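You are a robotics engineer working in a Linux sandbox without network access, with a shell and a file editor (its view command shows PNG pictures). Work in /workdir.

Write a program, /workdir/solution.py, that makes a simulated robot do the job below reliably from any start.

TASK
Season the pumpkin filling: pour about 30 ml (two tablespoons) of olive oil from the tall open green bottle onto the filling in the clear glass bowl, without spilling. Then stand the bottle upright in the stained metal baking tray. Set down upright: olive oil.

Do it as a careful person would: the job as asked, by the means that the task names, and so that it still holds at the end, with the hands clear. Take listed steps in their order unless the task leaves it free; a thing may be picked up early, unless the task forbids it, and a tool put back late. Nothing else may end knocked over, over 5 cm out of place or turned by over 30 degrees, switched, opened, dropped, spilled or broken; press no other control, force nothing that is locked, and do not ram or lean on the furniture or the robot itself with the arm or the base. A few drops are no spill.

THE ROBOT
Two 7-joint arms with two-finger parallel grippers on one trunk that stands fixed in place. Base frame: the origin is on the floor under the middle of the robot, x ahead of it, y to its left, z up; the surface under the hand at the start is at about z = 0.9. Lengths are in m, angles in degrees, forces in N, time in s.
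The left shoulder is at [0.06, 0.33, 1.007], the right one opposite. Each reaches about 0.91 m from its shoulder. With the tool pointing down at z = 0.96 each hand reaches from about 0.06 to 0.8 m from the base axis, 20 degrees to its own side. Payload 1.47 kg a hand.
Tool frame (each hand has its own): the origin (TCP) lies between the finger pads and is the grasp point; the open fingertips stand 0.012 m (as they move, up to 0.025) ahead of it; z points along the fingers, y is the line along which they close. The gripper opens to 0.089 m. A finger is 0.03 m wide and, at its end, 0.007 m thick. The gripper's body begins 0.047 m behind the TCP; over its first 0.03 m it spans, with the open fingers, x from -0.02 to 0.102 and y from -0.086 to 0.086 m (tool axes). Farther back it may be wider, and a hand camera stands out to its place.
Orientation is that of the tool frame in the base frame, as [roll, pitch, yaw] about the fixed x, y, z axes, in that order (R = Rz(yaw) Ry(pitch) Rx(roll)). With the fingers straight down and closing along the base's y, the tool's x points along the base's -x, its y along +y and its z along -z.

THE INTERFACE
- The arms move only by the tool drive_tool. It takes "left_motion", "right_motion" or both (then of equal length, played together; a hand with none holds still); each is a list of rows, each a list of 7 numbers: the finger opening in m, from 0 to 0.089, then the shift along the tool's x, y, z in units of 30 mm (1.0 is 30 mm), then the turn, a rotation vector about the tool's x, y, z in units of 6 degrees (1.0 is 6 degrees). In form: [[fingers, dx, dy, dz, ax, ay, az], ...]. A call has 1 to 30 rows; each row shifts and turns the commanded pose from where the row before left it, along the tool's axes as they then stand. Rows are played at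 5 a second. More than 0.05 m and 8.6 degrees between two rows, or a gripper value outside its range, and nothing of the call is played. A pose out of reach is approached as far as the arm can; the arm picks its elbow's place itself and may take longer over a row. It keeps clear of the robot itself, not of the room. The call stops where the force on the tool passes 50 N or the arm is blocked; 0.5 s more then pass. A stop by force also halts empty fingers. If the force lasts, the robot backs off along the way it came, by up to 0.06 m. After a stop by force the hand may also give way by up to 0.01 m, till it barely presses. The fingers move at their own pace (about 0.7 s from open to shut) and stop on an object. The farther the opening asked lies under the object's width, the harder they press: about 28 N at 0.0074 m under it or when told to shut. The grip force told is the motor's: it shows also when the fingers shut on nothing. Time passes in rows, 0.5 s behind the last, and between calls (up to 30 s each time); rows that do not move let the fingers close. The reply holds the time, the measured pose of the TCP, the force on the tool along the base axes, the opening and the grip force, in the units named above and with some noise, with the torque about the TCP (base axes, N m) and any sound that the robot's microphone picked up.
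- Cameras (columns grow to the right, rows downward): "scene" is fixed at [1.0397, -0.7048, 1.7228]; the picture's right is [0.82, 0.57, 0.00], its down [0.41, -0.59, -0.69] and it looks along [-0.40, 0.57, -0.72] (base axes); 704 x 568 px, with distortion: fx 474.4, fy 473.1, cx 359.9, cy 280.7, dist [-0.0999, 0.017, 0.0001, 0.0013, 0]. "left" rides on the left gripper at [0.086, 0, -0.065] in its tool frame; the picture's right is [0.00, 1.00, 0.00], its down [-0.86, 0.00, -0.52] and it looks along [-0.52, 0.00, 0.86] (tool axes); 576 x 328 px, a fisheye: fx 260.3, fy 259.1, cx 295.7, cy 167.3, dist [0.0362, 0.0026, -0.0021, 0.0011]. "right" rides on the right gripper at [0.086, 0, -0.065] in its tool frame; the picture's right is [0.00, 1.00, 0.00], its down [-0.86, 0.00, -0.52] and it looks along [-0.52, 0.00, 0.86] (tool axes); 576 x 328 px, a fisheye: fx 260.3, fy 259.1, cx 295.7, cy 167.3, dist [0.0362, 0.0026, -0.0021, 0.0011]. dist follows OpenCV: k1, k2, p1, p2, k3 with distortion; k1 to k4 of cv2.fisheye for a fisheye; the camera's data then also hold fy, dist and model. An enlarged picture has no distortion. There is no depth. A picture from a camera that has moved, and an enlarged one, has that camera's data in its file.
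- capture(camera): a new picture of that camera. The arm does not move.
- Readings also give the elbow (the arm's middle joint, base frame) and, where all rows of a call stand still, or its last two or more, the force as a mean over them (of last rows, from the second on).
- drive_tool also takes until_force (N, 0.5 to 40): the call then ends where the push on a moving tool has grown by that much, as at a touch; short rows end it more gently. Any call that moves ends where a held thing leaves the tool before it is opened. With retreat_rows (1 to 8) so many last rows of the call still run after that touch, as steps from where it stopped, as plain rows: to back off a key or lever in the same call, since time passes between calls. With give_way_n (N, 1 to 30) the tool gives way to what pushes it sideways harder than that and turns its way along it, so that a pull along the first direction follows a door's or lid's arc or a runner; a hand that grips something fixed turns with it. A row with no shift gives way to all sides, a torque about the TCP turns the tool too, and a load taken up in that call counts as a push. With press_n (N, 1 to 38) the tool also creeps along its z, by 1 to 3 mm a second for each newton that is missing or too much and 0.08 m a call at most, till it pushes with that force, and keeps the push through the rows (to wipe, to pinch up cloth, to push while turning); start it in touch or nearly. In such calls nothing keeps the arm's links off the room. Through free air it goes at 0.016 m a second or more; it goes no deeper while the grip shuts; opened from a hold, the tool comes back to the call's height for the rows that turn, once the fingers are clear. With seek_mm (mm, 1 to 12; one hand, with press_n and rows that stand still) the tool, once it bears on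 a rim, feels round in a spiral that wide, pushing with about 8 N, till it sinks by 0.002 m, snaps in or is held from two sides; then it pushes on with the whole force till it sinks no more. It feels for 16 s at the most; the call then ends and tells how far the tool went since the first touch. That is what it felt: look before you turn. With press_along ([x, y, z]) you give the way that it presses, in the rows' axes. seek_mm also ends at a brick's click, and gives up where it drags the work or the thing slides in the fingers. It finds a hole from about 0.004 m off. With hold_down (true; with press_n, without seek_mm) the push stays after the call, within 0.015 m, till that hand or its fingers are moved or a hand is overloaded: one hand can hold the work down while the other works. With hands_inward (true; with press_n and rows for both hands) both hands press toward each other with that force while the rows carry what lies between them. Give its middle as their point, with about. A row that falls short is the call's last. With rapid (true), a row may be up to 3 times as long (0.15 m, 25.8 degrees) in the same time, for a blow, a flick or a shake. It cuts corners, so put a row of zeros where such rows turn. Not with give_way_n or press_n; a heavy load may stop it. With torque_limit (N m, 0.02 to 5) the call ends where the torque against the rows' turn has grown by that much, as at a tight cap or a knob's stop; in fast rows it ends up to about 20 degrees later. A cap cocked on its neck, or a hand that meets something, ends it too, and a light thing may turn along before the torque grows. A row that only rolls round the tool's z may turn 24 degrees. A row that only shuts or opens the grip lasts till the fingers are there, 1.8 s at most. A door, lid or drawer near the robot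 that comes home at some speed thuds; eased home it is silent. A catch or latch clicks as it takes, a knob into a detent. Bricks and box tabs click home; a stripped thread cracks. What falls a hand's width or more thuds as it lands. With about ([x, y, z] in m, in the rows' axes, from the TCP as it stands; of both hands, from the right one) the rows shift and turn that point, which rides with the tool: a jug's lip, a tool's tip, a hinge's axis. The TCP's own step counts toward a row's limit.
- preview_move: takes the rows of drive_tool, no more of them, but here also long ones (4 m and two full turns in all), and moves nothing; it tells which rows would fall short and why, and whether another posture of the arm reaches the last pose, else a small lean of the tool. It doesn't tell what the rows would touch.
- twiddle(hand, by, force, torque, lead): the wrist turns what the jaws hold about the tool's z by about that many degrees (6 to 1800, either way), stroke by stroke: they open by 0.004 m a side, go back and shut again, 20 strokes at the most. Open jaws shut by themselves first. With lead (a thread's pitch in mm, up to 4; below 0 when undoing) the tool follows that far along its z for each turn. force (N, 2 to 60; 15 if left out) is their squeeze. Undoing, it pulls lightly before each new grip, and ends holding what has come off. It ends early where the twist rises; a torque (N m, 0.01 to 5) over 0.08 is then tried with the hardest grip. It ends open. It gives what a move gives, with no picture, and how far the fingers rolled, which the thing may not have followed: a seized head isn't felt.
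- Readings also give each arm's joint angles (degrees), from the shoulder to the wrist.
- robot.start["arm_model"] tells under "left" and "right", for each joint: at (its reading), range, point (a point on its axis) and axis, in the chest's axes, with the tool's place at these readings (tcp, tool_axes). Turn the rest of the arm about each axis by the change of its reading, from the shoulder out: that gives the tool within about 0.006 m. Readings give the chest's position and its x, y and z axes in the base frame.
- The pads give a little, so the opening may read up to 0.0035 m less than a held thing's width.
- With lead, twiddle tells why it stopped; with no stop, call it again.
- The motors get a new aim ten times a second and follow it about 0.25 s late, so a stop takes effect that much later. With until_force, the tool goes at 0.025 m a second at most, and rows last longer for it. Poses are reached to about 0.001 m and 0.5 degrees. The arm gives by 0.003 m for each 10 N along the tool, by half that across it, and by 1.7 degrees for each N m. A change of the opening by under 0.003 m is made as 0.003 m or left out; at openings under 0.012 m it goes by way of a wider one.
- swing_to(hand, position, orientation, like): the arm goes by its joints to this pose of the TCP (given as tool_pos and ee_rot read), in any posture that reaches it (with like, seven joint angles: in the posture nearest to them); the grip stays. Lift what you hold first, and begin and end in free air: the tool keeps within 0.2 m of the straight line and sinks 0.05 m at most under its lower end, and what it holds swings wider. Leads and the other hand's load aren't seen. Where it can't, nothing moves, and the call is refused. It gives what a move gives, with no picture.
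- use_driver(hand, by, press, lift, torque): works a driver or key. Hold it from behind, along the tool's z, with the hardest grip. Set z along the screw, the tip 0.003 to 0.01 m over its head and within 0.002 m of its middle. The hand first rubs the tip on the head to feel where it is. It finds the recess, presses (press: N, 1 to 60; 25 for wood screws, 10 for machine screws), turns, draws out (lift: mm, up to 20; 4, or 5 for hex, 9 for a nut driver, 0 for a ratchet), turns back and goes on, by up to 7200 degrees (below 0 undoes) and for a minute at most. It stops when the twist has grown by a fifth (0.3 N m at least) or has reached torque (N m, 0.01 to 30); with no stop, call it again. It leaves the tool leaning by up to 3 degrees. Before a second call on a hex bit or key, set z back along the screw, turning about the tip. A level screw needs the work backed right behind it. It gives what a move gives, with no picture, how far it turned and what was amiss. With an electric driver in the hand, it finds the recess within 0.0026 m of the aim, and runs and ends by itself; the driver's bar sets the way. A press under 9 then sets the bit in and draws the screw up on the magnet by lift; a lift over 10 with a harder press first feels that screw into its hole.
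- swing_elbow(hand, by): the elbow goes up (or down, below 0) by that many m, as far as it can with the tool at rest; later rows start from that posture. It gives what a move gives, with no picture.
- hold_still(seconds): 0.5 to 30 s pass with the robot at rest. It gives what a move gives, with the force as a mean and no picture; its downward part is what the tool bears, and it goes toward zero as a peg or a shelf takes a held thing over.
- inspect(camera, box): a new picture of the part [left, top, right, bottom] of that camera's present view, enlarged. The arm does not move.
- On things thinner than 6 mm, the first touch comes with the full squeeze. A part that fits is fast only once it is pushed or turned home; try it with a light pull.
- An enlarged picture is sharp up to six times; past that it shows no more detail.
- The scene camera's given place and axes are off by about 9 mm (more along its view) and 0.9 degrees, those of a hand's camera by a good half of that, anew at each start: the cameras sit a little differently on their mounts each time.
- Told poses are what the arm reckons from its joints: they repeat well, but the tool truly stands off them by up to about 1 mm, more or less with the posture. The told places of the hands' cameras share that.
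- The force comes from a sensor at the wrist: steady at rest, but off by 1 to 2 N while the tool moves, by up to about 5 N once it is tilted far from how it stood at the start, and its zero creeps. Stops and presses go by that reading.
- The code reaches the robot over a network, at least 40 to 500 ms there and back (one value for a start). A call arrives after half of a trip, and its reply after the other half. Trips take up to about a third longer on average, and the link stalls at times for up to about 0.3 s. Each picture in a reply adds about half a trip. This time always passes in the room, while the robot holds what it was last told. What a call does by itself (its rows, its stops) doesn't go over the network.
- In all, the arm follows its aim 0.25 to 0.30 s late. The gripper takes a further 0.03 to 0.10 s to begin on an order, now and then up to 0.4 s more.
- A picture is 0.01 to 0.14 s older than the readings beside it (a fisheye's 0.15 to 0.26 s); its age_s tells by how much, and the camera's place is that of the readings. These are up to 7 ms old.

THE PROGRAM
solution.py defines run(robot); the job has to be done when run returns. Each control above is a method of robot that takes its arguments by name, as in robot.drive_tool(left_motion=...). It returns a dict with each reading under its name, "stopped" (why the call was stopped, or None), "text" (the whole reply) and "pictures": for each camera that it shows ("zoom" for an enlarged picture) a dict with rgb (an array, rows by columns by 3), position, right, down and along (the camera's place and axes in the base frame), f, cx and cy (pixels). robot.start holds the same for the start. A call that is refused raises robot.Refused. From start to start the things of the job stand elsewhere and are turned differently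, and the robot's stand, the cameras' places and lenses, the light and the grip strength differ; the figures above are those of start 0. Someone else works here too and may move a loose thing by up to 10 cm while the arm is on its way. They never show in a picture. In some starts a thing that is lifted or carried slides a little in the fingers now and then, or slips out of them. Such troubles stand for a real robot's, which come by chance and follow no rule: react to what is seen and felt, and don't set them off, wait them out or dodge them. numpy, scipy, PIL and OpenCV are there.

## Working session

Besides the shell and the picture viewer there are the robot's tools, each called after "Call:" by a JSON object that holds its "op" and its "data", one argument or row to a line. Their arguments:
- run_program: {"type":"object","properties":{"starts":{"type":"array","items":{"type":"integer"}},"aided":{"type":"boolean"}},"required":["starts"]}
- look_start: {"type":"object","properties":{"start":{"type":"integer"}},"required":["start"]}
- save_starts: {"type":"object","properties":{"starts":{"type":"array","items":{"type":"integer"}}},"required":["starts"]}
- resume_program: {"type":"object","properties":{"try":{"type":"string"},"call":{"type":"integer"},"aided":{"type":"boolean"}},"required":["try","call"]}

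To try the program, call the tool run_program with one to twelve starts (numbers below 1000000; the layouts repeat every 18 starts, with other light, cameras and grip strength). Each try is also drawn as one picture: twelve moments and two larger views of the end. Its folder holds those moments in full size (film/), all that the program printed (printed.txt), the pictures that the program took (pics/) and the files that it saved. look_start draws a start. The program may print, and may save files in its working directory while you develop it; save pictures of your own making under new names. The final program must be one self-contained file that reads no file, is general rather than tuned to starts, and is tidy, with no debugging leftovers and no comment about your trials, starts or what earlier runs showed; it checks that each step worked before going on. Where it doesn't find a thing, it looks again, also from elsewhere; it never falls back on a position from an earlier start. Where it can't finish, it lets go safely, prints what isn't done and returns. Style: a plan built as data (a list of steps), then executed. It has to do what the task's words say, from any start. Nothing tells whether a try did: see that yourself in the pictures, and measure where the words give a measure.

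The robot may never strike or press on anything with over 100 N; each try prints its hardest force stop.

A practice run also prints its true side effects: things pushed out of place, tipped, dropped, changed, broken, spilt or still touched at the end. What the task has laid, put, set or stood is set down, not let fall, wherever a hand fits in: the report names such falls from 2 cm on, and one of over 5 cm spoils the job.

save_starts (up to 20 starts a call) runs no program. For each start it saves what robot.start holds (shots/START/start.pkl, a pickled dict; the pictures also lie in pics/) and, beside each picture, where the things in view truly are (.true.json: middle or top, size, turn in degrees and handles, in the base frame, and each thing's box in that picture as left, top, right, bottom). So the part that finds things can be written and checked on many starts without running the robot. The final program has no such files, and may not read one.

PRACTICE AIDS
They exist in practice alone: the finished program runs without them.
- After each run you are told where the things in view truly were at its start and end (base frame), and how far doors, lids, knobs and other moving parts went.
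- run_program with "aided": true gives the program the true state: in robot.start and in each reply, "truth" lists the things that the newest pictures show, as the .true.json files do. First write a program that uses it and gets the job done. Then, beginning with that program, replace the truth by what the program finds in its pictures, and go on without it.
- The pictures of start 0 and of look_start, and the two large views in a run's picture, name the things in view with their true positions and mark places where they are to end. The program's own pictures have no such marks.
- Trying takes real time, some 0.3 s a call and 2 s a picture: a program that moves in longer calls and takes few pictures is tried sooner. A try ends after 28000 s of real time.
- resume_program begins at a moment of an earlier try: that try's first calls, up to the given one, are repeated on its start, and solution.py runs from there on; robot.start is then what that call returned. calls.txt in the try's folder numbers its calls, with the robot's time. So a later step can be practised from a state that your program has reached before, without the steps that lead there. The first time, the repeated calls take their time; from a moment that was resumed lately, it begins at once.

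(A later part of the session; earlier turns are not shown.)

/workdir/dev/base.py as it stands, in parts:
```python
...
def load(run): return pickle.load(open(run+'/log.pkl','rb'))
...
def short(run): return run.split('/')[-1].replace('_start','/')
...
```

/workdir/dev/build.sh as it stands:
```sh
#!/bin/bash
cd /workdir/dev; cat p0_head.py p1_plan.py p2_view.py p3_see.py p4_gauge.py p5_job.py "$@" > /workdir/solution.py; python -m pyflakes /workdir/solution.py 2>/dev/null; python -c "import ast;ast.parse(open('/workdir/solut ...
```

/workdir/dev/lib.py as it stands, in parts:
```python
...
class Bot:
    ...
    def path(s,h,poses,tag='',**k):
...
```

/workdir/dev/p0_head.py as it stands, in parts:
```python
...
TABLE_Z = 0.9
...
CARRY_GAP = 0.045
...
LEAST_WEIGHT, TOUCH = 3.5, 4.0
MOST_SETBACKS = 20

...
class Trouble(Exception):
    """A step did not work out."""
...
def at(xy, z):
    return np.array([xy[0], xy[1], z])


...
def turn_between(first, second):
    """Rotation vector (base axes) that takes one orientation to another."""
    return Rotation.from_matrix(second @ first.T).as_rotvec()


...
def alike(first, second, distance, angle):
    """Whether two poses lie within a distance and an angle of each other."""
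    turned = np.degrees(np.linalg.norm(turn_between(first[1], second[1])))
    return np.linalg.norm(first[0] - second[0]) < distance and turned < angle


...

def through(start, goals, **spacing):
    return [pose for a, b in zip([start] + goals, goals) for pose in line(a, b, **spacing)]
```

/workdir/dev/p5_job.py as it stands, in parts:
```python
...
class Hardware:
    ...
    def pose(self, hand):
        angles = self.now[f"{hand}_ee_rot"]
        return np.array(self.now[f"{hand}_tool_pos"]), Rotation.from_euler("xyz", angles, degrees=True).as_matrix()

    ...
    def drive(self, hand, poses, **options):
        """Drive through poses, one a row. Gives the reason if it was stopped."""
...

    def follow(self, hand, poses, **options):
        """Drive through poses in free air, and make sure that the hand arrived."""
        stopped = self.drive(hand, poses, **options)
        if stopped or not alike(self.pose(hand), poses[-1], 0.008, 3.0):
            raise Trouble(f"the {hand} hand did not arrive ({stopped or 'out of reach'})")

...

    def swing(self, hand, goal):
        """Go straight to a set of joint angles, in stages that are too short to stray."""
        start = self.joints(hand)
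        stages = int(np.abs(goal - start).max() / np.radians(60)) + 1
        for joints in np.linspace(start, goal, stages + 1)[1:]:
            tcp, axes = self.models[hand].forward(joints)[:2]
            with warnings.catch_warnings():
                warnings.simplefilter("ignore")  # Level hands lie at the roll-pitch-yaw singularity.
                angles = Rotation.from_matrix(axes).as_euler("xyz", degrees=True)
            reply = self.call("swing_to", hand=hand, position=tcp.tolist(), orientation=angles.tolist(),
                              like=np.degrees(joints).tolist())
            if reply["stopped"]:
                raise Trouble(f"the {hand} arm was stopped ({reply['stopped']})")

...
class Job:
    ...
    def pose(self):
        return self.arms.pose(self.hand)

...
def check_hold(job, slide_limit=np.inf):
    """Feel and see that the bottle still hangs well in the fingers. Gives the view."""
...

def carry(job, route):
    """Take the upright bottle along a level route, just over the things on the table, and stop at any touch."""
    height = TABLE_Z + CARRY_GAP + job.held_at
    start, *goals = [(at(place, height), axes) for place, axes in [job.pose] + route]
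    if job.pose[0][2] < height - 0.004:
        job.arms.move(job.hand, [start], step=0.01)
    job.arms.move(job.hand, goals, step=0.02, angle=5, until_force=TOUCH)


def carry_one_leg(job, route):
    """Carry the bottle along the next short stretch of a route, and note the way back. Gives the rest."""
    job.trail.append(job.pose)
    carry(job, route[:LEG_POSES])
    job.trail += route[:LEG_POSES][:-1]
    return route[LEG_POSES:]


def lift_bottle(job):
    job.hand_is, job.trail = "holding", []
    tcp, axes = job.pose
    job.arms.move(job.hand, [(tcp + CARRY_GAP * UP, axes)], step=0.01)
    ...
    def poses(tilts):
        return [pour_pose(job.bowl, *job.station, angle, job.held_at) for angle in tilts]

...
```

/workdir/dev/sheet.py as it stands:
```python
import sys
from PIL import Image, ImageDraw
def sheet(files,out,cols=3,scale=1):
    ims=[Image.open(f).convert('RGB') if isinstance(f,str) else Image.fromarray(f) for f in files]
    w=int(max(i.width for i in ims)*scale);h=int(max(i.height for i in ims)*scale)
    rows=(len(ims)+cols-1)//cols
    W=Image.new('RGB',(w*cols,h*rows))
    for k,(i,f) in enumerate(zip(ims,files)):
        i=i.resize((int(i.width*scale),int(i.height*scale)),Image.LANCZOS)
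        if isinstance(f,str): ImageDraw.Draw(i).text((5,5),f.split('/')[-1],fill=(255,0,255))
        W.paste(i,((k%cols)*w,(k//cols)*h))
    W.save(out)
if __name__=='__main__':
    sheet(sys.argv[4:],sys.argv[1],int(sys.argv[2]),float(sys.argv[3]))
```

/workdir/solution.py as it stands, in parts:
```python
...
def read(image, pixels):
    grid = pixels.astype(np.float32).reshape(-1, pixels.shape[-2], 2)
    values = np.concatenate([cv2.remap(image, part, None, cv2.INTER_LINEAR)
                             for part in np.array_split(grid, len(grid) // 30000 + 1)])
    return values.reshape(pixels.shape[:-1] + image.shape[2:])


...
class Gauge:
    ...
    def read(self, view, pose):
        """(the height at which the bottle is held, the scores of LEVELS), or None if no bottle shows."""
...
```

```bash
cd /workdir/dev; cat > g1.py <<'E'
from base import *
for s in sys.argv[1:]:
    L=load('/workdir/runs/'+s)
    print('==',s)
    for i,l in enumerate(L):
        if l[0] in('drive_tool','hold_still') and l[6] and l[4][l[6]+'_finger_gap']<0.08:
            h=l[6]; n=l[4]
            rows=l[2].get(h+'_motion',[])
            b=l[5].get('olive oil bottle')
            print(i,l[0][:5],l[1][:1],len(rows),l[2].get('until_force'),'t',n['time'],'p',np.round(n[h+'_tool_pos'],3),'F',n[h+'_wrist_force'],'held',round(l[7]['held_at'],3),(l[3].get('stopped') or '')[:17])
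E
python g1.py 024_start110 | cut -c1-200; python g1.py 024_start57 | cut -c1-200 | head -40
```

```text
== 024_start110
17 drive ['grip_bottle'] 1 None t 29.5 p [ 0.289 -0.073  1.026] F [-0.9, -0.1, 0.9] held 0.125 
19 drive ['lift_bottle'] 5 None t 31.6 p [ 0.29  -0.073  1.07 ] F [-0.1, 0.0, -7.5] held 0.126 
20 hold_ ['lift_bottle'] 0 None t 32.8 p [ 0.289 -0.072  1.07 ] F [-0.2, 0.1, -7.6] held 0.126 
22 hold_ ['carry_to_bowl'] 0 None t 34.6 p [ 0.289 -0.072  1.07 ] F [-0.1, 0.1, -7.6] held 0.131 
27 drive ['carry_to_bowl'] 1 None t 37.2 p [ 0.289 -0.072  1.076] F [0.0, 0.2, -7.5] held 0.131 
28 drive ['carry_to_bowl'] 8 4.0 t 43.9 p [ 0.432 -0.021  1.076] F [-0.2, 0.0, -7.3] held 0.131 
29 hold_ ['carry_to_bowl'] 0 None t 45.1 p [ 0.432 -0.021  1.076] F [-0.3, 0.1, -7.5] held 0.131 
34 drive ['carry_to_bowl'] 4 4.0 t 50.6 p [0.503 0.005 1.077] F [0.0, 0.1, -7.3] held 0.131 
35 hold_ ['carry_to_bowl'] 0 None t 51.8 p [0.503 0.005 1.077] F [-0.3, 0.2, -7.3] held 0.131 
40 drive ['tip_bottle'] 1 None t 54.3 p [0.5   0.002 1.076] F [0.0, 0.2, -7.4] held 0.131 
41 drive ['tip_bottle'] 15 None t 57.9 p [0.538 0.012 1.059] F [0.1, 0.1, -7.1] held 0.131 
42 drive ['tip_bottle'] 26 None t 63.7 p [0.5   0.003 1.077] F [-0.1, 0.0, -7.0] held 0.131 
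43 hold_ ['pour'] 0 None t 64.9 p [0.5   0.003 1.077] F [-0.2, 0.1, -7.0] held 0.131 
45 hold_ ['pour'] 0 None t 66.7 p [0.5   0.003 1.077] F [0.1, 0.1, -7.2] held 0.138 
50 drive ['tip_bottle'] 1 None t 69.4 p [0.5   0.003 1.083] F [0.3, 0.0, -7.0] held 0.138 
51 drive ['tip_bottle'] 15 None t 73.0 p [0.545 0.013 1.061] F [0.2, 0.1, -7.1] held 0.138 
52 drive ['tip_bottle'] 26 None t 78.8 p [0.5   0.003 1.083] F [0.3, -0.2, -6.6] held 0.138 
53 hold_ ['pour'] 0 None t 80.0 p [0.5   0.003 1.083] F [0.2, 0.5, -6.9] held 0.138 
57 drive ['carry_to_tray'] 1 None t 82.1 p [0.5   0.003 1.088] F [0.2, 0.2, -7.2] held 0.144 
58 drive ['carry_to_tray'] 8 4.0 t 88.8 p [ 0.57  -0.132  1.088] F [-0.2, 0.3, -7.0] held 0.144 
59 hold_ ['carry_to_tray'] 0 None t 90.0 p [ 0.57  -0.132  1.089] F [-0.1, 0.4, -7.3] held 0.144 
61 drive ['carry_to_tray'] 8 4.0 t 94.6 p [ 0.606 -0.203  1.088] F [-0.5, 0.0, -7.3] held 0.144 stopped in row 5 
63 drive ['release'] 1 None t 96.0 p [ 0.606 -0.202  1.094] F [0.0, 0.0, -7.1] held 0.149 
64 drive ['release'] 11 4.0 t 104.0 p [ 0.525 -0.046  1.094] F [-0.3, 0.3, -7.0] held 0.149 stopped in row 10
66 drive ['release'] 1 None t 105.3 p [ 0.525 -0.047  1.098] F [0.0, 0.2, -7.2] held 0.154 
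67 drive ['release'] 12 4.0 t 108.5 p [ 0.552 -0.097  1.098] F [0.0, -0.2, -7.4] held 0.154 stopped in row 4 
69 drive ['release'] 1 None t 109.8 p [ 0.551 -0.096  1.107] F [-0.4, 0.4, -7.5] held 0.162 
70 drive ['release'] 10 4.0 t 117.4 p [ 0.509 -0.015  1.106] F [0.0, 0.2, -7.3] held 0.162 
72 drive ['release'] 9 4.0 t 124.5 p [ 0.378 -0.04   1.107] F [-0.1, 0.0, -7.0] held 0.162 
74 drive ['release'] 1 None t 125.9 p [ 0.378 -0.04   1.114] F [-0.2, -0.1, -7.1] held 0.169 
75 drive ['release'] 5 4.0 t 130.2 p [ 0.289 -0.072  1.114] F [-0.1, 0.1, -7.3] held 0.169 
77 drive ['release'] 21 4.0 t 134.4 p [ 0.289 -0.073  1.071] F [0.2, 0.1, -4.5] held 0.167 stopped in row 15
78 drive ['release'] 1 None t 135.2 p [ 0.289 -0.073  1.071] F [-0.1, -0.1, -1.9] held 0.167 
79 hold_ ['release'] 0 None t 136.4 p [ 0.289 -0.073  1.071] F [0.3, -0.2, -0.8] held 0.167 
== 024_start57
17 drive ['grip_bottle'] 1 None t 35.3 p [ 0.325 -0.012  1.025] F [-1.8, -0.2, -1.1] held 0.125 
19 drive ['lift_bottle'] 5 None t 37.8 p [ 0.325 -0.012  1.07 ] F [-1.2, -0.9, -8.6] held 0.125 
20 hold_ ['lift_bottle'] 0 None t 39.2 p [ 0.325 -0.013  1.07 ] F [-1.2, -0.9, -8.7] held 0.125 
22 hold_ ['carry_to_bowl'] 0 None t 41.5 p [ 0.325 -0.013  1.07 ] F [-1.0, -0.7, -8.6] held 0.125 
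27 drive ['carry_to_bowl'] 8 4.0 t 48.1 p [0.375 0.031 1.07 ] F [-1.0, -0.3, -8.7] held 0.125 stopped in row 4 
29 drive ['release'] 1 None t 50.2 p [0.375 0.031 1.076] F [-1.0, -0.9, -8.9] held 0.131 
30 drive ['release'] 4 4.0 t 53.1 p [0.343 0.002 1.075] F [-1.1, -0.8, -8.9] held 0.131 stopped in row 4 
32 drive ['release'] 1 None t 55.0 p [0.343 0.002 1.081] F [-1.2, -0.7, -8.7] held 0.136 
33 drive ['release'] 2 4.0 t 56.7 p [ 0.325 -0.012  1.08 ] F [-1.1, -0.4, -8.8] held 0.136 
35 drive ['release'] 20 4.0 t 61.7 p [ 0.325 -0.013  1.035] F [-0.8, -0.6, -6.1] held 0.135 stopped in row 17
36 drive ['release'] 1 None t 62.7 p [ 0.326 -0.013  1.035] F [-0.7, -0.8, -3.4] held 0.135 
37 hold_ ['release'] 0 None t 64.1 p [ 0.326 -0.013  1.035] F [-0.4, -0.5, -1.6] held 0.135 
44 drive ['grip_bottle'] 1 None t 75.7 p [ 0.327 -0.012  1.024] F [-1.4, 0.0, -0.7] held 0.135 
46 drive ['lift_bottle'] 5 None t 78.3 p [ 0.327 -0.012  1.069] F [-1.2, -0.5, -8.6] held 0.124 
47 hold_ ['lift_bottle'] 0 None t 79.7 p [ 0.327 -0.012  1.069] F [-1.3, -0.6, -8.6] held 0.124 
49 hold_ ['carry_to_bowl'] 0 None t 81.9 p [ 0.327 -0.012  1.069] F [-1.2, -0.4, -8.6] held 0.125 
54 drive ['carry_to_bowl'] 8 4.0 t 91.9 p [0.446 0.093 1.07 ] F [-1.4, -0.6, -8.6] held 0.125 
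55 hold_ ['carry_to_bowl'] 0 None t 93.2 p [0.446 0.093 1.07 ] F [-1.2, -0.3, -8.3] held 0.125 
60 drive ['carry_to_bowl'] 6 4.0 t 99.8 p [0.492 0.135 1.07 ] F [-1.2, 0.0, -8.3] held 0.125 stopped in row 5 
62 drive ['release'] 1 None t 101.7 p [0.492 0.135 1.077] F [-1.2, -0.3, -8.5] held 0.131 
63 drive ['release'] 11 4.0 t 110.6 p [0.342 0.    1.075] F [-1.3, -0.2, -8.5] held 0.131 
65 drive ['release'] 1 4.0 t 113.1 p [ 0.328 -0.012  1.076] F [-1.1, -0.4, -8.6] held 0.131 
67 drive ['release'] 21 4.0 t 118.4 p [ 0.328 -0.013  1.031] F [-1.2, -0.6, -5.8] held 0.131 stopped in row 19
68 drive ['release'] 1 None t 119.4 p [ 0.328 -0.012  1.03 ] F [-1.5, 0.0, -2.9] held 0.131 
69 hold_ ['release'] 0 None t 120.7 p [ 0.328 -0.012  1.03 ] F [-1.2, 0.1, -1.3] held 0.131 
76 drive ['grip_bottle'] 1 None t 132.3 p [ 0.329 -0.013  1.025] F [-2.9, 0.5, -0.8] held 0.131 
78 drive ['lift_bottle'] 5 None t 134.9 p [ 0.329 -0.013  1.069] F [-1.5, -0.4, -8.6] held 0.125 
79 hold_ ['lift_bottle'] 0 None t 136.2 p [ 0.329 -0.013  1.069] F [-1.2, -0.4, -8.4] held 0.125 
81 hold_ ['carry_to_bowl'] 0 None t 138.4 p [ 0.329 -0.013  1.069] F [-1.5, -0.3, -8.6] held 0.125 
86 drive ['carry_to_bowl'] 8 4.0 t 148.2 p [0.443 0.088 1.07 ] F [-1.1, -0.4, -8.4] held 0.125 
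87 hold_ ['carry_to_bowl'] 0 None t 149.5 p [0.443 0.088 1.07 ] F [-1.0, -0.4, -8.4] held 0.125 
92 drive ['carry_to_bowl'] 5 4.0 t 156.9 p [0.516 0.15  1.07 ] F [-0.9, -0.6, -8.2] held 0.125 
93 hold_ ['carry_to_bowl'] 0 None t 158.2 p [0.517 0.15  1.07 ] F [-1.0, -0.3, -8.5] held 0.125 
98 drive ['tip_bottle'] 1 None t 161.9 p [0.519 0.147 1.073] F [-1.0, -0.5, -8.6] held 0.128 
99 drive ['tip_bottle'] 15 None t 165.7 p [0.55  0.131 1.058] F [-1.1, -0.4, -8.0] held 0.128 
100 drive ['tip_bottle'] 26 None t 171.8 p [0.519 0.148 1.073] F [-1.2, -0.6, -8.3] held 0.128 
101 hold_ ['pour'] 0 None t 173.1 p [0.519 0.147 1.073] F [-1.1, -0.5, -8.1] held 0.128 
103 hold_ ['pour'] 0 None t 175.2 p [0.519 0.147 1.073] F [-0.9, -0.5, -8.2] held 0.13 
108 drive ['tip_bottle'] 1 None t 178.8 p [0.52  0.15  1.075] F [-0.9, -0.8, -7.9] held 0.13 
```

```bash
cd /workdir/dev; cat > g2.py <<'E'
from base import *
import re
for run in sorted(glob.glob('/workdir/runs/0*_start*')):
    if not os.path.exists(run+'/log.pkl'): continue
    n=int(run.split('/')[-1][:3])
    if n<14: continue
    L=load(run)
    if len(L[0])<8: continue
    out=[];t0=None;last=None;dist=0;p0=None;mv=0;pt=None
    for i,l in enumerate(L):
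        h=l[6]
        if not h: continue
        now=l[4]
        if l[1][:1]==['lift_bottle'] and l[0]=='drive_tool':
            t0=pt; last=l[7]['held_at']; out.append('|'); dist=0; p0=np.array(now[h+'_tool_pos'])
        pt=now['time']
        if t0 is None: continue
        if now[h+'_finger_gap']>0.08: out.append(f'end {now["time"]-t0:.0f}s {dist:.2f}m'); t0=None; continue
        p=np.array(now[h+'_tool_pos']); dist+=np.linalg.norm(p-p0); p0=p
        if l[7]['held_at']>last+0.0035: out.append(f'{now["time"]-t0:.0f}s:{1000*(l[7]["held_at"]-last):.0f}')
        last=l[7]['held_at']
    if any(':' in o for o in out): print(short(run),' '.join(out))
E
python g2.py
```

```text
014/135 | end 18s 0.05m | 18s:7 45s:5 61s:6 end 100s 1.28m | 13s:4 end 24s 0.25m
016/145 | 49s:6 end 62s 0.87m
016/147 | 16s:7 end 66s 0.75m
016/152 | 11s:6 37s:7 72s:12 end 83s 1.36m
016/157 | 54s:6 end 66s 0.76m
017/135 | end 8s 0.00m | 7s:20 end 15s 0.02m | 12s:5 end 79s 1.02m | end 26s 0.26m
020/113 | end 7s 0.00m | 7s:41 end 13s 0.00m | 6s:22 end 14s 0.02m | 30s:5 end 78s 0.83m
020/135 | 13s:5 end 89s 1.11m
020/57 | 37s:10 53s:5 73s:4 74s:5 end 86s 1.02m
024/110 | 5s:6 37s:7 50s:5 66s:6 76s:5 80s:8 96s:7 end 109s 1.29m
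024/408 | 72s:8 end 92s 0.78m
024/57 | 15s:5 20s:5 end 31s 0.19m | 26s:6 end 47s 0.50m | 58s:10 end 104s 0.96m
```

```bash
cd /workdir/dev; python - <<'E'
import re
p=open('p5_job.py').read()
old=p[p.index('def carry(job, route):'):p.index('def carry_one_leg')]
new='''def carry(job, route):
    """Take the upright bottle along a level route, just over the things on the table.

    A jolt halts the hand. If the bottle still hangs in it, it goes on, higher by as much as the bottle has slid.
    """
    arms, hand = job.arms, job.hand
    for _ in range(MOST_JOLTS):
        height = TABLE_Z + CARRY_GAP + job.held_at
        start, *goals = [(at(place, height), axes) for place, axes in [job.pose] + route]
        if job.pose[0][2] < height - 0.004:
            arms.move(hand, [start], step=0.01)
        way = through(start, goals, step=0.02, angle=5)
        if not arms.drive(hand, way, until_force=TOUCH):
            break
        check_hold(job)
        route = still_ahead(way, job.pose)
    arms.confirm(hand, goals[-1])


'''
p=p.replace(old,new)
old=p[p.index('    def follow(self, hand, poses, **options):'):p.index('    def swing(self, hand, goal):')]
new='''    def confirm(self, hand, goal):
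        if not alike(self.pose(hand), goal, 0.008, 3.0):
            raise Trouble(f"the {hand} hand did not arrive")

    def follow(self, hand, poses):
        """Drive through poses in free air, and make sure that the hand arrived."""
        stopped = self.drive(hand, poses)
        if stopped:
            raise Trouble(f"the {hand} hand was stopped ({stopped})")
        self.confirm(hand, poses[-1])

    def move(self, hand, goals, step=0.025, angle=6.0):
        self.follow(hand, through(self.pose(hand), goals, step=step, angle=angle))

'''
p=p.replace(old,new)
open('p5_job.py','w').write(p)
p=open('p0_head.py').read()
p=p.replace('MOST_SETBACKS = 20','MOST_JOLTS, MOST_SETBACKS = 5, 20')
old=p[p.index('def through(start'):]
new=old.rstrip('\n')+'''


def still_ahead(way, pose):
    """The poses of a way that lie beyond the one nearest to a pose, or else its last one."""
    gaps = [np.linalg.norm(place - pose[0]) + 0.2 * np.linalg.norm(turn_between(axes, pose[1])) for place, axes in way]
    return way[np.argmin(gaps) + 1:] or way[-1:]

'''
p=p.replace(old,new)
open('p0_head.py','w').write(p)
E
tail -12 p0_head.py; head -5 p1_plan.py; grep -n "carry(job" p5_job.py; ./build.sh; awk 'length>120' ../solution.py; cat mode_rim.py
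```

```text
    return [(start[0] + shift * t, turn(spin * t) @ start[1]) for t in np.arange(1, count + 1) / count]


def through(start, goals, **spacing):
    return [pose for a, b in zip([start] + goals, goals) for pose in line(a, b, **spacing)]


def still_ahead(way, pose):
    """The poses of a way that lie beyond the one nearest to a pose, or else its last one."""
    gaps = [np.linalg.norm(place - pose[0]) + 0.2 * np.linalg.norm(turn_between(axes, pose[1])) for place, axes in way]
    return way[np.argmin(gaps) + 1:] or way[-1:]


# ---------------------------------------------------------------- the arms' model

HAND_BALLS = np.array([
    [0, 0, -0.25, 0.05], [0, 0, -0.19, 0.045], [0, 0, -0.14, 0.045], [0, 0, -0.09, 0.045],
261:def carry(job, route):
283:    carry(job, route[:LEG_POSES])
454:            carry(job, job.trail[::-1][:LEG_POSES])
1382 /workdir/solution.py
# practice only: make the first set-down happen on the tray's rim
_sd=set_down; _did=[]
def set_down(job):
    if not _did:
        _did.append(1); tcp,axes=job.pose; c,yaw=job.tray; t=TRUTH['baking tray']; c=np.array(t['top'][:2])
        d=heading(t['yaw']+90); d=d*np.sign(-d[0]); goal=at(c+(TRAY_HALF[1]-0.004)*d[:2],tcp[2])
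        route=through(job.pose,[(goal,axes)],step=0.02)
        while route: route=carry_one_leg(job,route)
    _sd(job)
PLAN[8]=replace(PLAN[8],action=set_down)
```

```bash
cd /workdir/dev; ./build.sh aid2.py
```

```text
1416 /workdir/solution.py
```

Call:
{"op": "run_program", "data": {
  "starts": [57,110,408,152,135,404],
  "aided": true
}}

```text
start 57: the program ran to its end; ended at 148 s after 83 calls; force stops 0; side effects: none; picture: runs/025_start57/film.png
truly, at the start (base frame, m): olive oil bottle middle [0.325, -0.011, 1.044], turned -122.0 degrees; glass mixing bowl middle [0.703, 0.052, 0.951], turned -90.0 degrees; baking tray top [0.689, -0.31, 0.902], turned -89.0 degrees; lid middle [0.4, -0.35, 0.91], turned -90.0 degrees
truly, at the end (base frame, m): olive oil bottle middle [0.661, -0.295, 1.046], turned -61.0 degrees; glass mixing bowl middle [0.703, 0.052, 0.951], turned -90.0 degrees; stained baking tray middle [0.689, -0.31, 0.912], turned -89.0 degrees; burnt pumpkin scrap middle [0.782, -0.176, 0.904], turned -90.0 degrees; lid middle [0.4, -0.35, 0.91], turned -90.0 degrees; pumpkin filling middle [0.698, 0.051, 0.932]
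L 180.8 m 0.89 n 4 held 125
L 172.5 m 0.62 n 1 held 131
Tipped to 85.1 degrees: 25 ml poured so far.
L 170.5 m 1.07 n 1 held 131
Tipped to 84.2 degrees: 30 ml poured so far.
Done: about 30 ml poured, and the bottle stands in the tray.
t 147.6 left

start 110: the program ran to its end; ended at 117 s after 77 calls; force stops 0; side effects: none; picture: runs/025_start110/film.png
truly, at the start (base frame, m): olive oil bottle middle [0.289, -0.074, 1.044], turned -75.0 degrees; glass mixing bowl middle [0.702, 0.052, 0.951], turned -90.0 degrees; baking tray top [0.689, -0.31, 0.902], turned -89.0 degrees; lid middle [0.4, -0.35, 0.91], turned -90.0 degrees; right table drawer middle [0.429, -0.25, 0.778], slid to 0.0 (shut 0.0, open 0.36)
truly, at the end (base frame, m): olive oil bottle middle [0.678, -0.342, 1.046], turned -136.0 degrees; glass mixing bowl middle [0.702, 0.052, 0.951], turned -90.0 degrees; baking tray top [0.689, -0.31, 0.902], turned -89.0 degrees; stained baking tray middle [0.689, -0.31, 0.912], turned -89.0 degrees; lid middle [0.4, -0.35, 0.91], turned -90.0 degrees; piece of pasta dough middle [0.569, -0.63, 0.916]; piece of pasta dough middle [0.689, -0.644, 0.917]
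truly, parts that move: right table drawer slides from 0 (shut) to 360 (open) mm: 0 at the start, 0 to 0 on the way, 0 at the end
L 176.0 m 1.02 n 4 held 125
L 168.0 m 0.70 n 1 held 126
Tipped to 85.5 degrees: 24 ml poured so far.
L 165.5 m 0.78 n 1 held 126
Tipped to 84.7 degrees: 31 ml poured so far.
Done: about 31 ml poured, and the bottle stands in the tray.
t 116.9 right

start 408: the program ran to its end; ended at 159 s after 88 calls; force stops 0; side effects: none; picture: runs/025_start408/film.png
truly, at the start (base frame, m): olive oil bottle middle [0.403, 0.104, 1.044], turned 76.0 degrees; glass mixing bowl middle [0.703, 0.102, 0.951], turned -90.0 degrees; baking tray top [0.684, -0.295, 0.902], turned 97.0 degrees; lid middle [0.4, -0.3, 0.91], turned -90.0 degrees
truly, at the end (base frame, m): olive oil bottle middle [0.66, -0.284, 1.046], turned 76.0 degrees; glass mixing bowl middle [0.703, 0.102, 0.951], turned -90.0 degrees; baking tray top [0.684, -0.295, 0.902], turned 97.0 degrees; burnt pumpkin scrap middle [0.604, -0.438, 0.904], turned 96.0 degrees; stained baking tray middle [0.684, -0.295, 0.912], turned 97.0 degrees; piece of pasta dough middle [0.569, -0.58, 0.916]; piece of pasta dough middle [0.688, -0.595, 0.917]; lid middle [0.4, -0.3, 0.91], turned -90.0 degrees; egg middle [0.816, -0.618, 0.928], turned 107.0 degrees; piece of pasta dough middle [0.573, -0.683, 0.916]; piece of pasta dough middle [0.682, -0.689, 0.917]
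Could not lift the bottle: the bottle has slid 29 mm down in the fingers.
L 143.8 m 0.54 n 5 held 133
L 137.0 m 0.32 n 1 held 133
Tipped to 88.1 degrees: 20 ml poured so far.
L 132.8 m 0.19 n 1 held 142
Tipped to 87.7 degrees: 33 ml poured so far.
Done: about 33 ml poured, and the bottle stands in the tray.
t 158.6 right

start 152: the program ran to its end; ended at 130 s after 80 calls; force stops 0; side effects: none; picture: runs/025_start152/film.png
truly, at the start (base frame, m): olive oil bottle middle [0.495, 0.026, 1.044], turned 66.0 degrees; glass mixing bowl middle [0.683, 0.105, 0.951], turned -3.0 degrees; baking tray top [0.739, -0.26, 0.902], turned -89.0 degrees; lid middle [0.45, -0.3, 0.91], turned -90.0 degrees
truly, at the end (base frame, m): olive oil bottle middle [0.735, -0.253, 1.046], turned 84.0 degrees; glass mixing bowl middle [0.683, 0.105, 0.951], turned -3.0 degrees; stained baking tray middle [0.739, -0.26, 0.912], turned -89.0 degrees; piece of pasta dough middle [0.738, -0.595, 0.917]; piece of pasta dough middle [0.619, -0.58, 0.916]; burnt pumpkin scrap middle [0.832, -0.126, 0.904], turned -90.0 degrees; tablespoon middle [0.975, -0.26, 0.909], turned -86.0 degrees; lid middle [0.45, -0.3, 0.91], turned -90.0 degrees; egg middle [0.866, -0.618, 0.928], turned 107.0 degrees; fork middle [1.035, -0.27, 0.911], turned -93.0 degrees; piece of pasta dough middle [0.732, -0.689, 0.917]; china egg rest middle [0.865, -0.65, 0.907], turned -90.0 degrees; ramekin middle [0.99, -0.56, 0.923], turned -90.0 degrees; piece of pasta dough middle [0.623, -0.683, 0.916]; egg middle [0.866, -0.69, 0.928], turned 107.0 degrees
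L 176.3 m 0.90 n 4 held 126
L 169.8 m 1.03 n 1 held 126
Tipped to 85.4 degrees: 19 ml poured so far.
L 166.0 m 0.61 n 1 held 133
Tipped to 85.1 degrees: 30 ml poured so far.
Done: about 30 ml poured, and the bottle stands in the tray.
t 130.2 right

start 135: the program ran to its end; ended at 176 s after 99 calls; force stops 0; side effects: none; picture: runs/025_start135/film.png
truly, at the start (base frame, m): olive oil bottle middle [0.472, -0.309, 1.044], turned -104.0 degrees; glass mixing bowl middle [0.703, 0.052, 0.951], turned -90.0 degrees; baking tray top [0.689, -0.31, 0.902], turned -89.0 degrees; lid middle [0.4, -0.35, 0.91], turned -90.0 degrees
truly, at the end (base frame, m): olive oil bottle middle [0.674, -0.302, 1.046], turned -123.0 degrees; glass mixing bowl middle [0.703, 0.052, 0.951], turned -90.0 degrees; stained baking tray middle [0.689, -0.31, 0.912], turned -89.0 degrees; lid middle [0.4, -0.35, 0.91], turned -90.0 degrees; piece of pasta dough middle [0.569, -0.63, 0.916]
L 141.5 m 0.57 n 5 held 125
L 135.0 m 0.49 n 1 held 125
Tipped to 88.3 degrees: 19 ml poured so far.
L 132.5 m 0.36 n 1 held 125
Tipped to 87.9 degrees: 27 ml poured so far.
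L 130.8 m 0.04 n 3 held 142
Tipped to 87.1 degrees: 32 ml poured so far.
Done: about 32 ml poured, and the bottle stands in the tray.
t 175.5 right

start 404: the program ran to its end; ended at 123 s after 77 calls; force stops 0; side effects: none; picture: runs/025_start404/film.png
truly, at the start (base frame, m): olive oil bottle middle [0.495, 0.026, 1.044], turned 66.0 degrees; glass mixing bowl middle [0.683, 0.105, 0.951], turned -3.0 degrees; baking tray top [0.739, -0.26, 0.902], turned -89.0 degrees; lid middle [0.45, -0.3, 0.91], turned -90.0 degrees
truly, at the end (base frame, m): olive oil bottle middle [0.734, -0.243, 1.046], turned 83.0 degrees; glass mixing bowl middle [0.683, 0.105, 0.951], turned -3.0 degrees; baking tray top [0.739, -0.26, 0.902], turned -89.0 degrees; stained baking tray middle [0.739, -0.26, 0.912], turned -89.0 degrees; piece of pasta dough middle [0.738, -0.595, 0.917]; piece of pasta dough middle [0.619, -0.58, 0.916]; burnt pumpkin scrap middle [0.832, -0.126, 0.904], turned -90.0 degrees; tablespoon middle [0.975, -0.26, 0.909], turned -86.0 degrees; lid middle [0.45, -0.3, 0.91], turned -90.0 degrees; egg middle [0.866, -0.618, 0.928], turned 107.0 degrees; fork middle [1.035, -0.27, 0.911], turned -93.0 degrees; piece of pasta dough middle [0.732, -0.689, 0.917]; china egg rest middle [0.865, -0.65, 0.907], turned -90.0 degrees; ramekin middle [0.99, -0.56, 0.923], turned -90.0 degrees; piece of pasta dough middle [0.623, -0.683, 0.916]; egg middle [0.866, -0.69, 0.928], turned 107.0 degrees
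L 149.8 m 0.67 n 3 held 133
L 141.8 m 0.37 n 1 held 133
Tipped to 87.6 degrees: 23 ml poured so far.
L 138.5 m 0.71 n 1 held 139
Tipped to 86.9 degrees: 33 ml poured so far.
Done: about 33 ml poured, and the bottle stands in the tray.
t 123.4 right
```

```bash
cd /workdir/dev; python - <<'E'
from base import *
L=load('/workdir/runs/025_start110')
print(L[-1][5].get('baking tray'))
E
./build.sh aid2.py mode_rim.py
```

```text
{'name': 'baking tray', 'top': [0.689, -0.31, 0.902], 'size': [0.408, 0.278], 'yaw': -89.0}
1426 /workdir/solution.py
```

View /workdir/runs/025_start408/film.png

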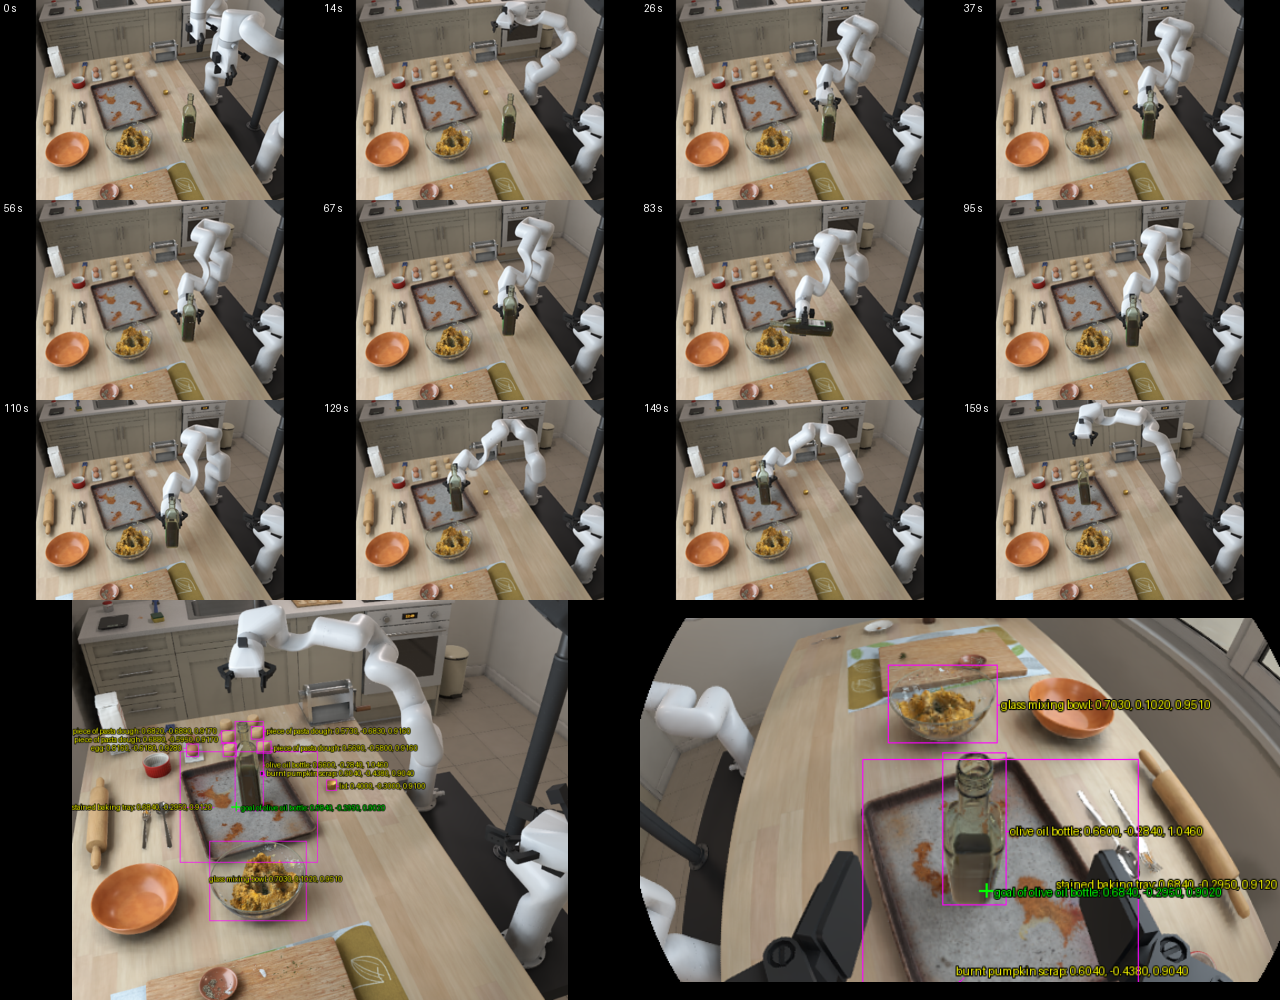

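Call:
{"op": "run_program", "data": {
  "starts": [110,152],
  "aided": true
}}

```text
start 110: the program ran to its end; ended at 264 s after 159 calls; force stops 0; side effects: none; picture: runs/026_start110/film.png
truly, at the start (base frame, m): olive oil bottle middle [0.289, -0.074, 1.044], turned -75.0 degrees; glass mixing bowl middle [0.702, 0.052, 0.951], turned -90.0 degrees; baking tray top [0.689, -0.31, 0.902], turned -89.0 degrees; lid middle [0.4, -0.35, 0.91], turned -90.0 degrees; right table drawer middle [0.429, -0.25, 0.778], slid to 0.0 (shut 0.0, open 0.36)
truly, at the end (base frame, m): olive oil bottle middle [0.671, -0.319, 1.046], turned -125.0 degrees; glass mixing bowl middle [0.702, 0.052, 0.951], turned -90.0 degrees; baking tray top [0.689, -0.31, 0.902], turned -89.0 degrees; stained baking tray middle [0.689, -0.31, 0.912], turned -89.0 degrees; lid middle [0.4, -0.35, 0.91], turned -90.0 degrees; piece of pasta dough middle [0.569, -0.63, 0.916]; piece of pasta dough middle [0.689, -0.644, 0.917]
truly, parts that move: right table drawer slides from 0 (shut) to 360 (open) mm: 0 at the start, 0 to 0 on the way, 0 at the end
L 176.0 m 1.07 n 4 held 126
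L 168.0 m 0.69 n 1 held 126
Tipped to 85.5 degrees: 24 ml poured so far.
L 165.3 m 0.73 n 1 held 129
Tipped to 84.7 degrees: 32 ml poured so far.
Could not set the bottle down in the tray: the bottle has met something higher than the tray's floor.
Could not lift the bottle: the bottle has slid 31 mm down in the fingers.
Could not lift the bottle: the bottle has slid 35 mm down in the fingers.
Done: about 32 ml poured, and the bottle stands in the tray.
t 263.7 right

start 152: the program ran to its end; ended at 247 s after 132 calls; force stops 0; side effects: none; picture: runs/026_start152/film.png
truly, at the start (base frame, m): olive oil bottle middle [0.495, 0.026, 1.044], turned 66.0 degrees; glass mixing bowl middle [0.683, 0.105, 0.951], turned -3.0 degrees; baking tray top [0.739, -0.26, 0.902], turned -89.0 degrees; lid middle [0.45, -0.3, 0.91], turned -90.0 degrees
truly, at the end (base frame, m): olive oil bottle middle [0.734, -0.246, 1.046], turned 64.0 degrees; glass mixing bowl middle [0.683, 0.105, 0.951], turned -3.0 degrees; baking tray top [0.739, -0.26, 0.902], turned -89.0 degrees; stained baking tray middle [0.739, -0.26, 0.912], turned -89.0 degrees; piece of pasta dough middle [0.619, -0.58, 0.916]; lid middle [0.45, -0.3, 0.91], turned -90.0 degrees; piece of pasta dough middle [0.738, -0.595, 0.917]; burnt pumpkin scrap middle [0.832, -0.126, 0.904], turned -90.0 degrees; egg middle [0.866, -0.618, 0.928], turned 107.0 degrees; tablespoon middle [0.975, -0.26, 0.909], turned -86.0 degrees
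L 175.8 m 0.91 n 4 held 125
L 169.3 m 0.97 n 1 held 125
Tipped to 85.5 degrees: 19 ml poured so far.
L 166.3 m 0.66 n 1 held 125
Tipped to 85.1 degrees: 28 ml poured so far.
Could not set the bottle down in the tray: the bottle has met something higher than the tray's floor.
Done: about 28 ml poured, and the bottle stands in the tray.
t 247.3 right
```

```bash
cd /workdir/dev; ./build.sh; cp ../solution.py cand_v4.py; grep -n -i "truth\|pickle\|open(" ../solution.py; awk 'length>120' ../solution.py
```

```text
1382 /workdir/solution.py
```

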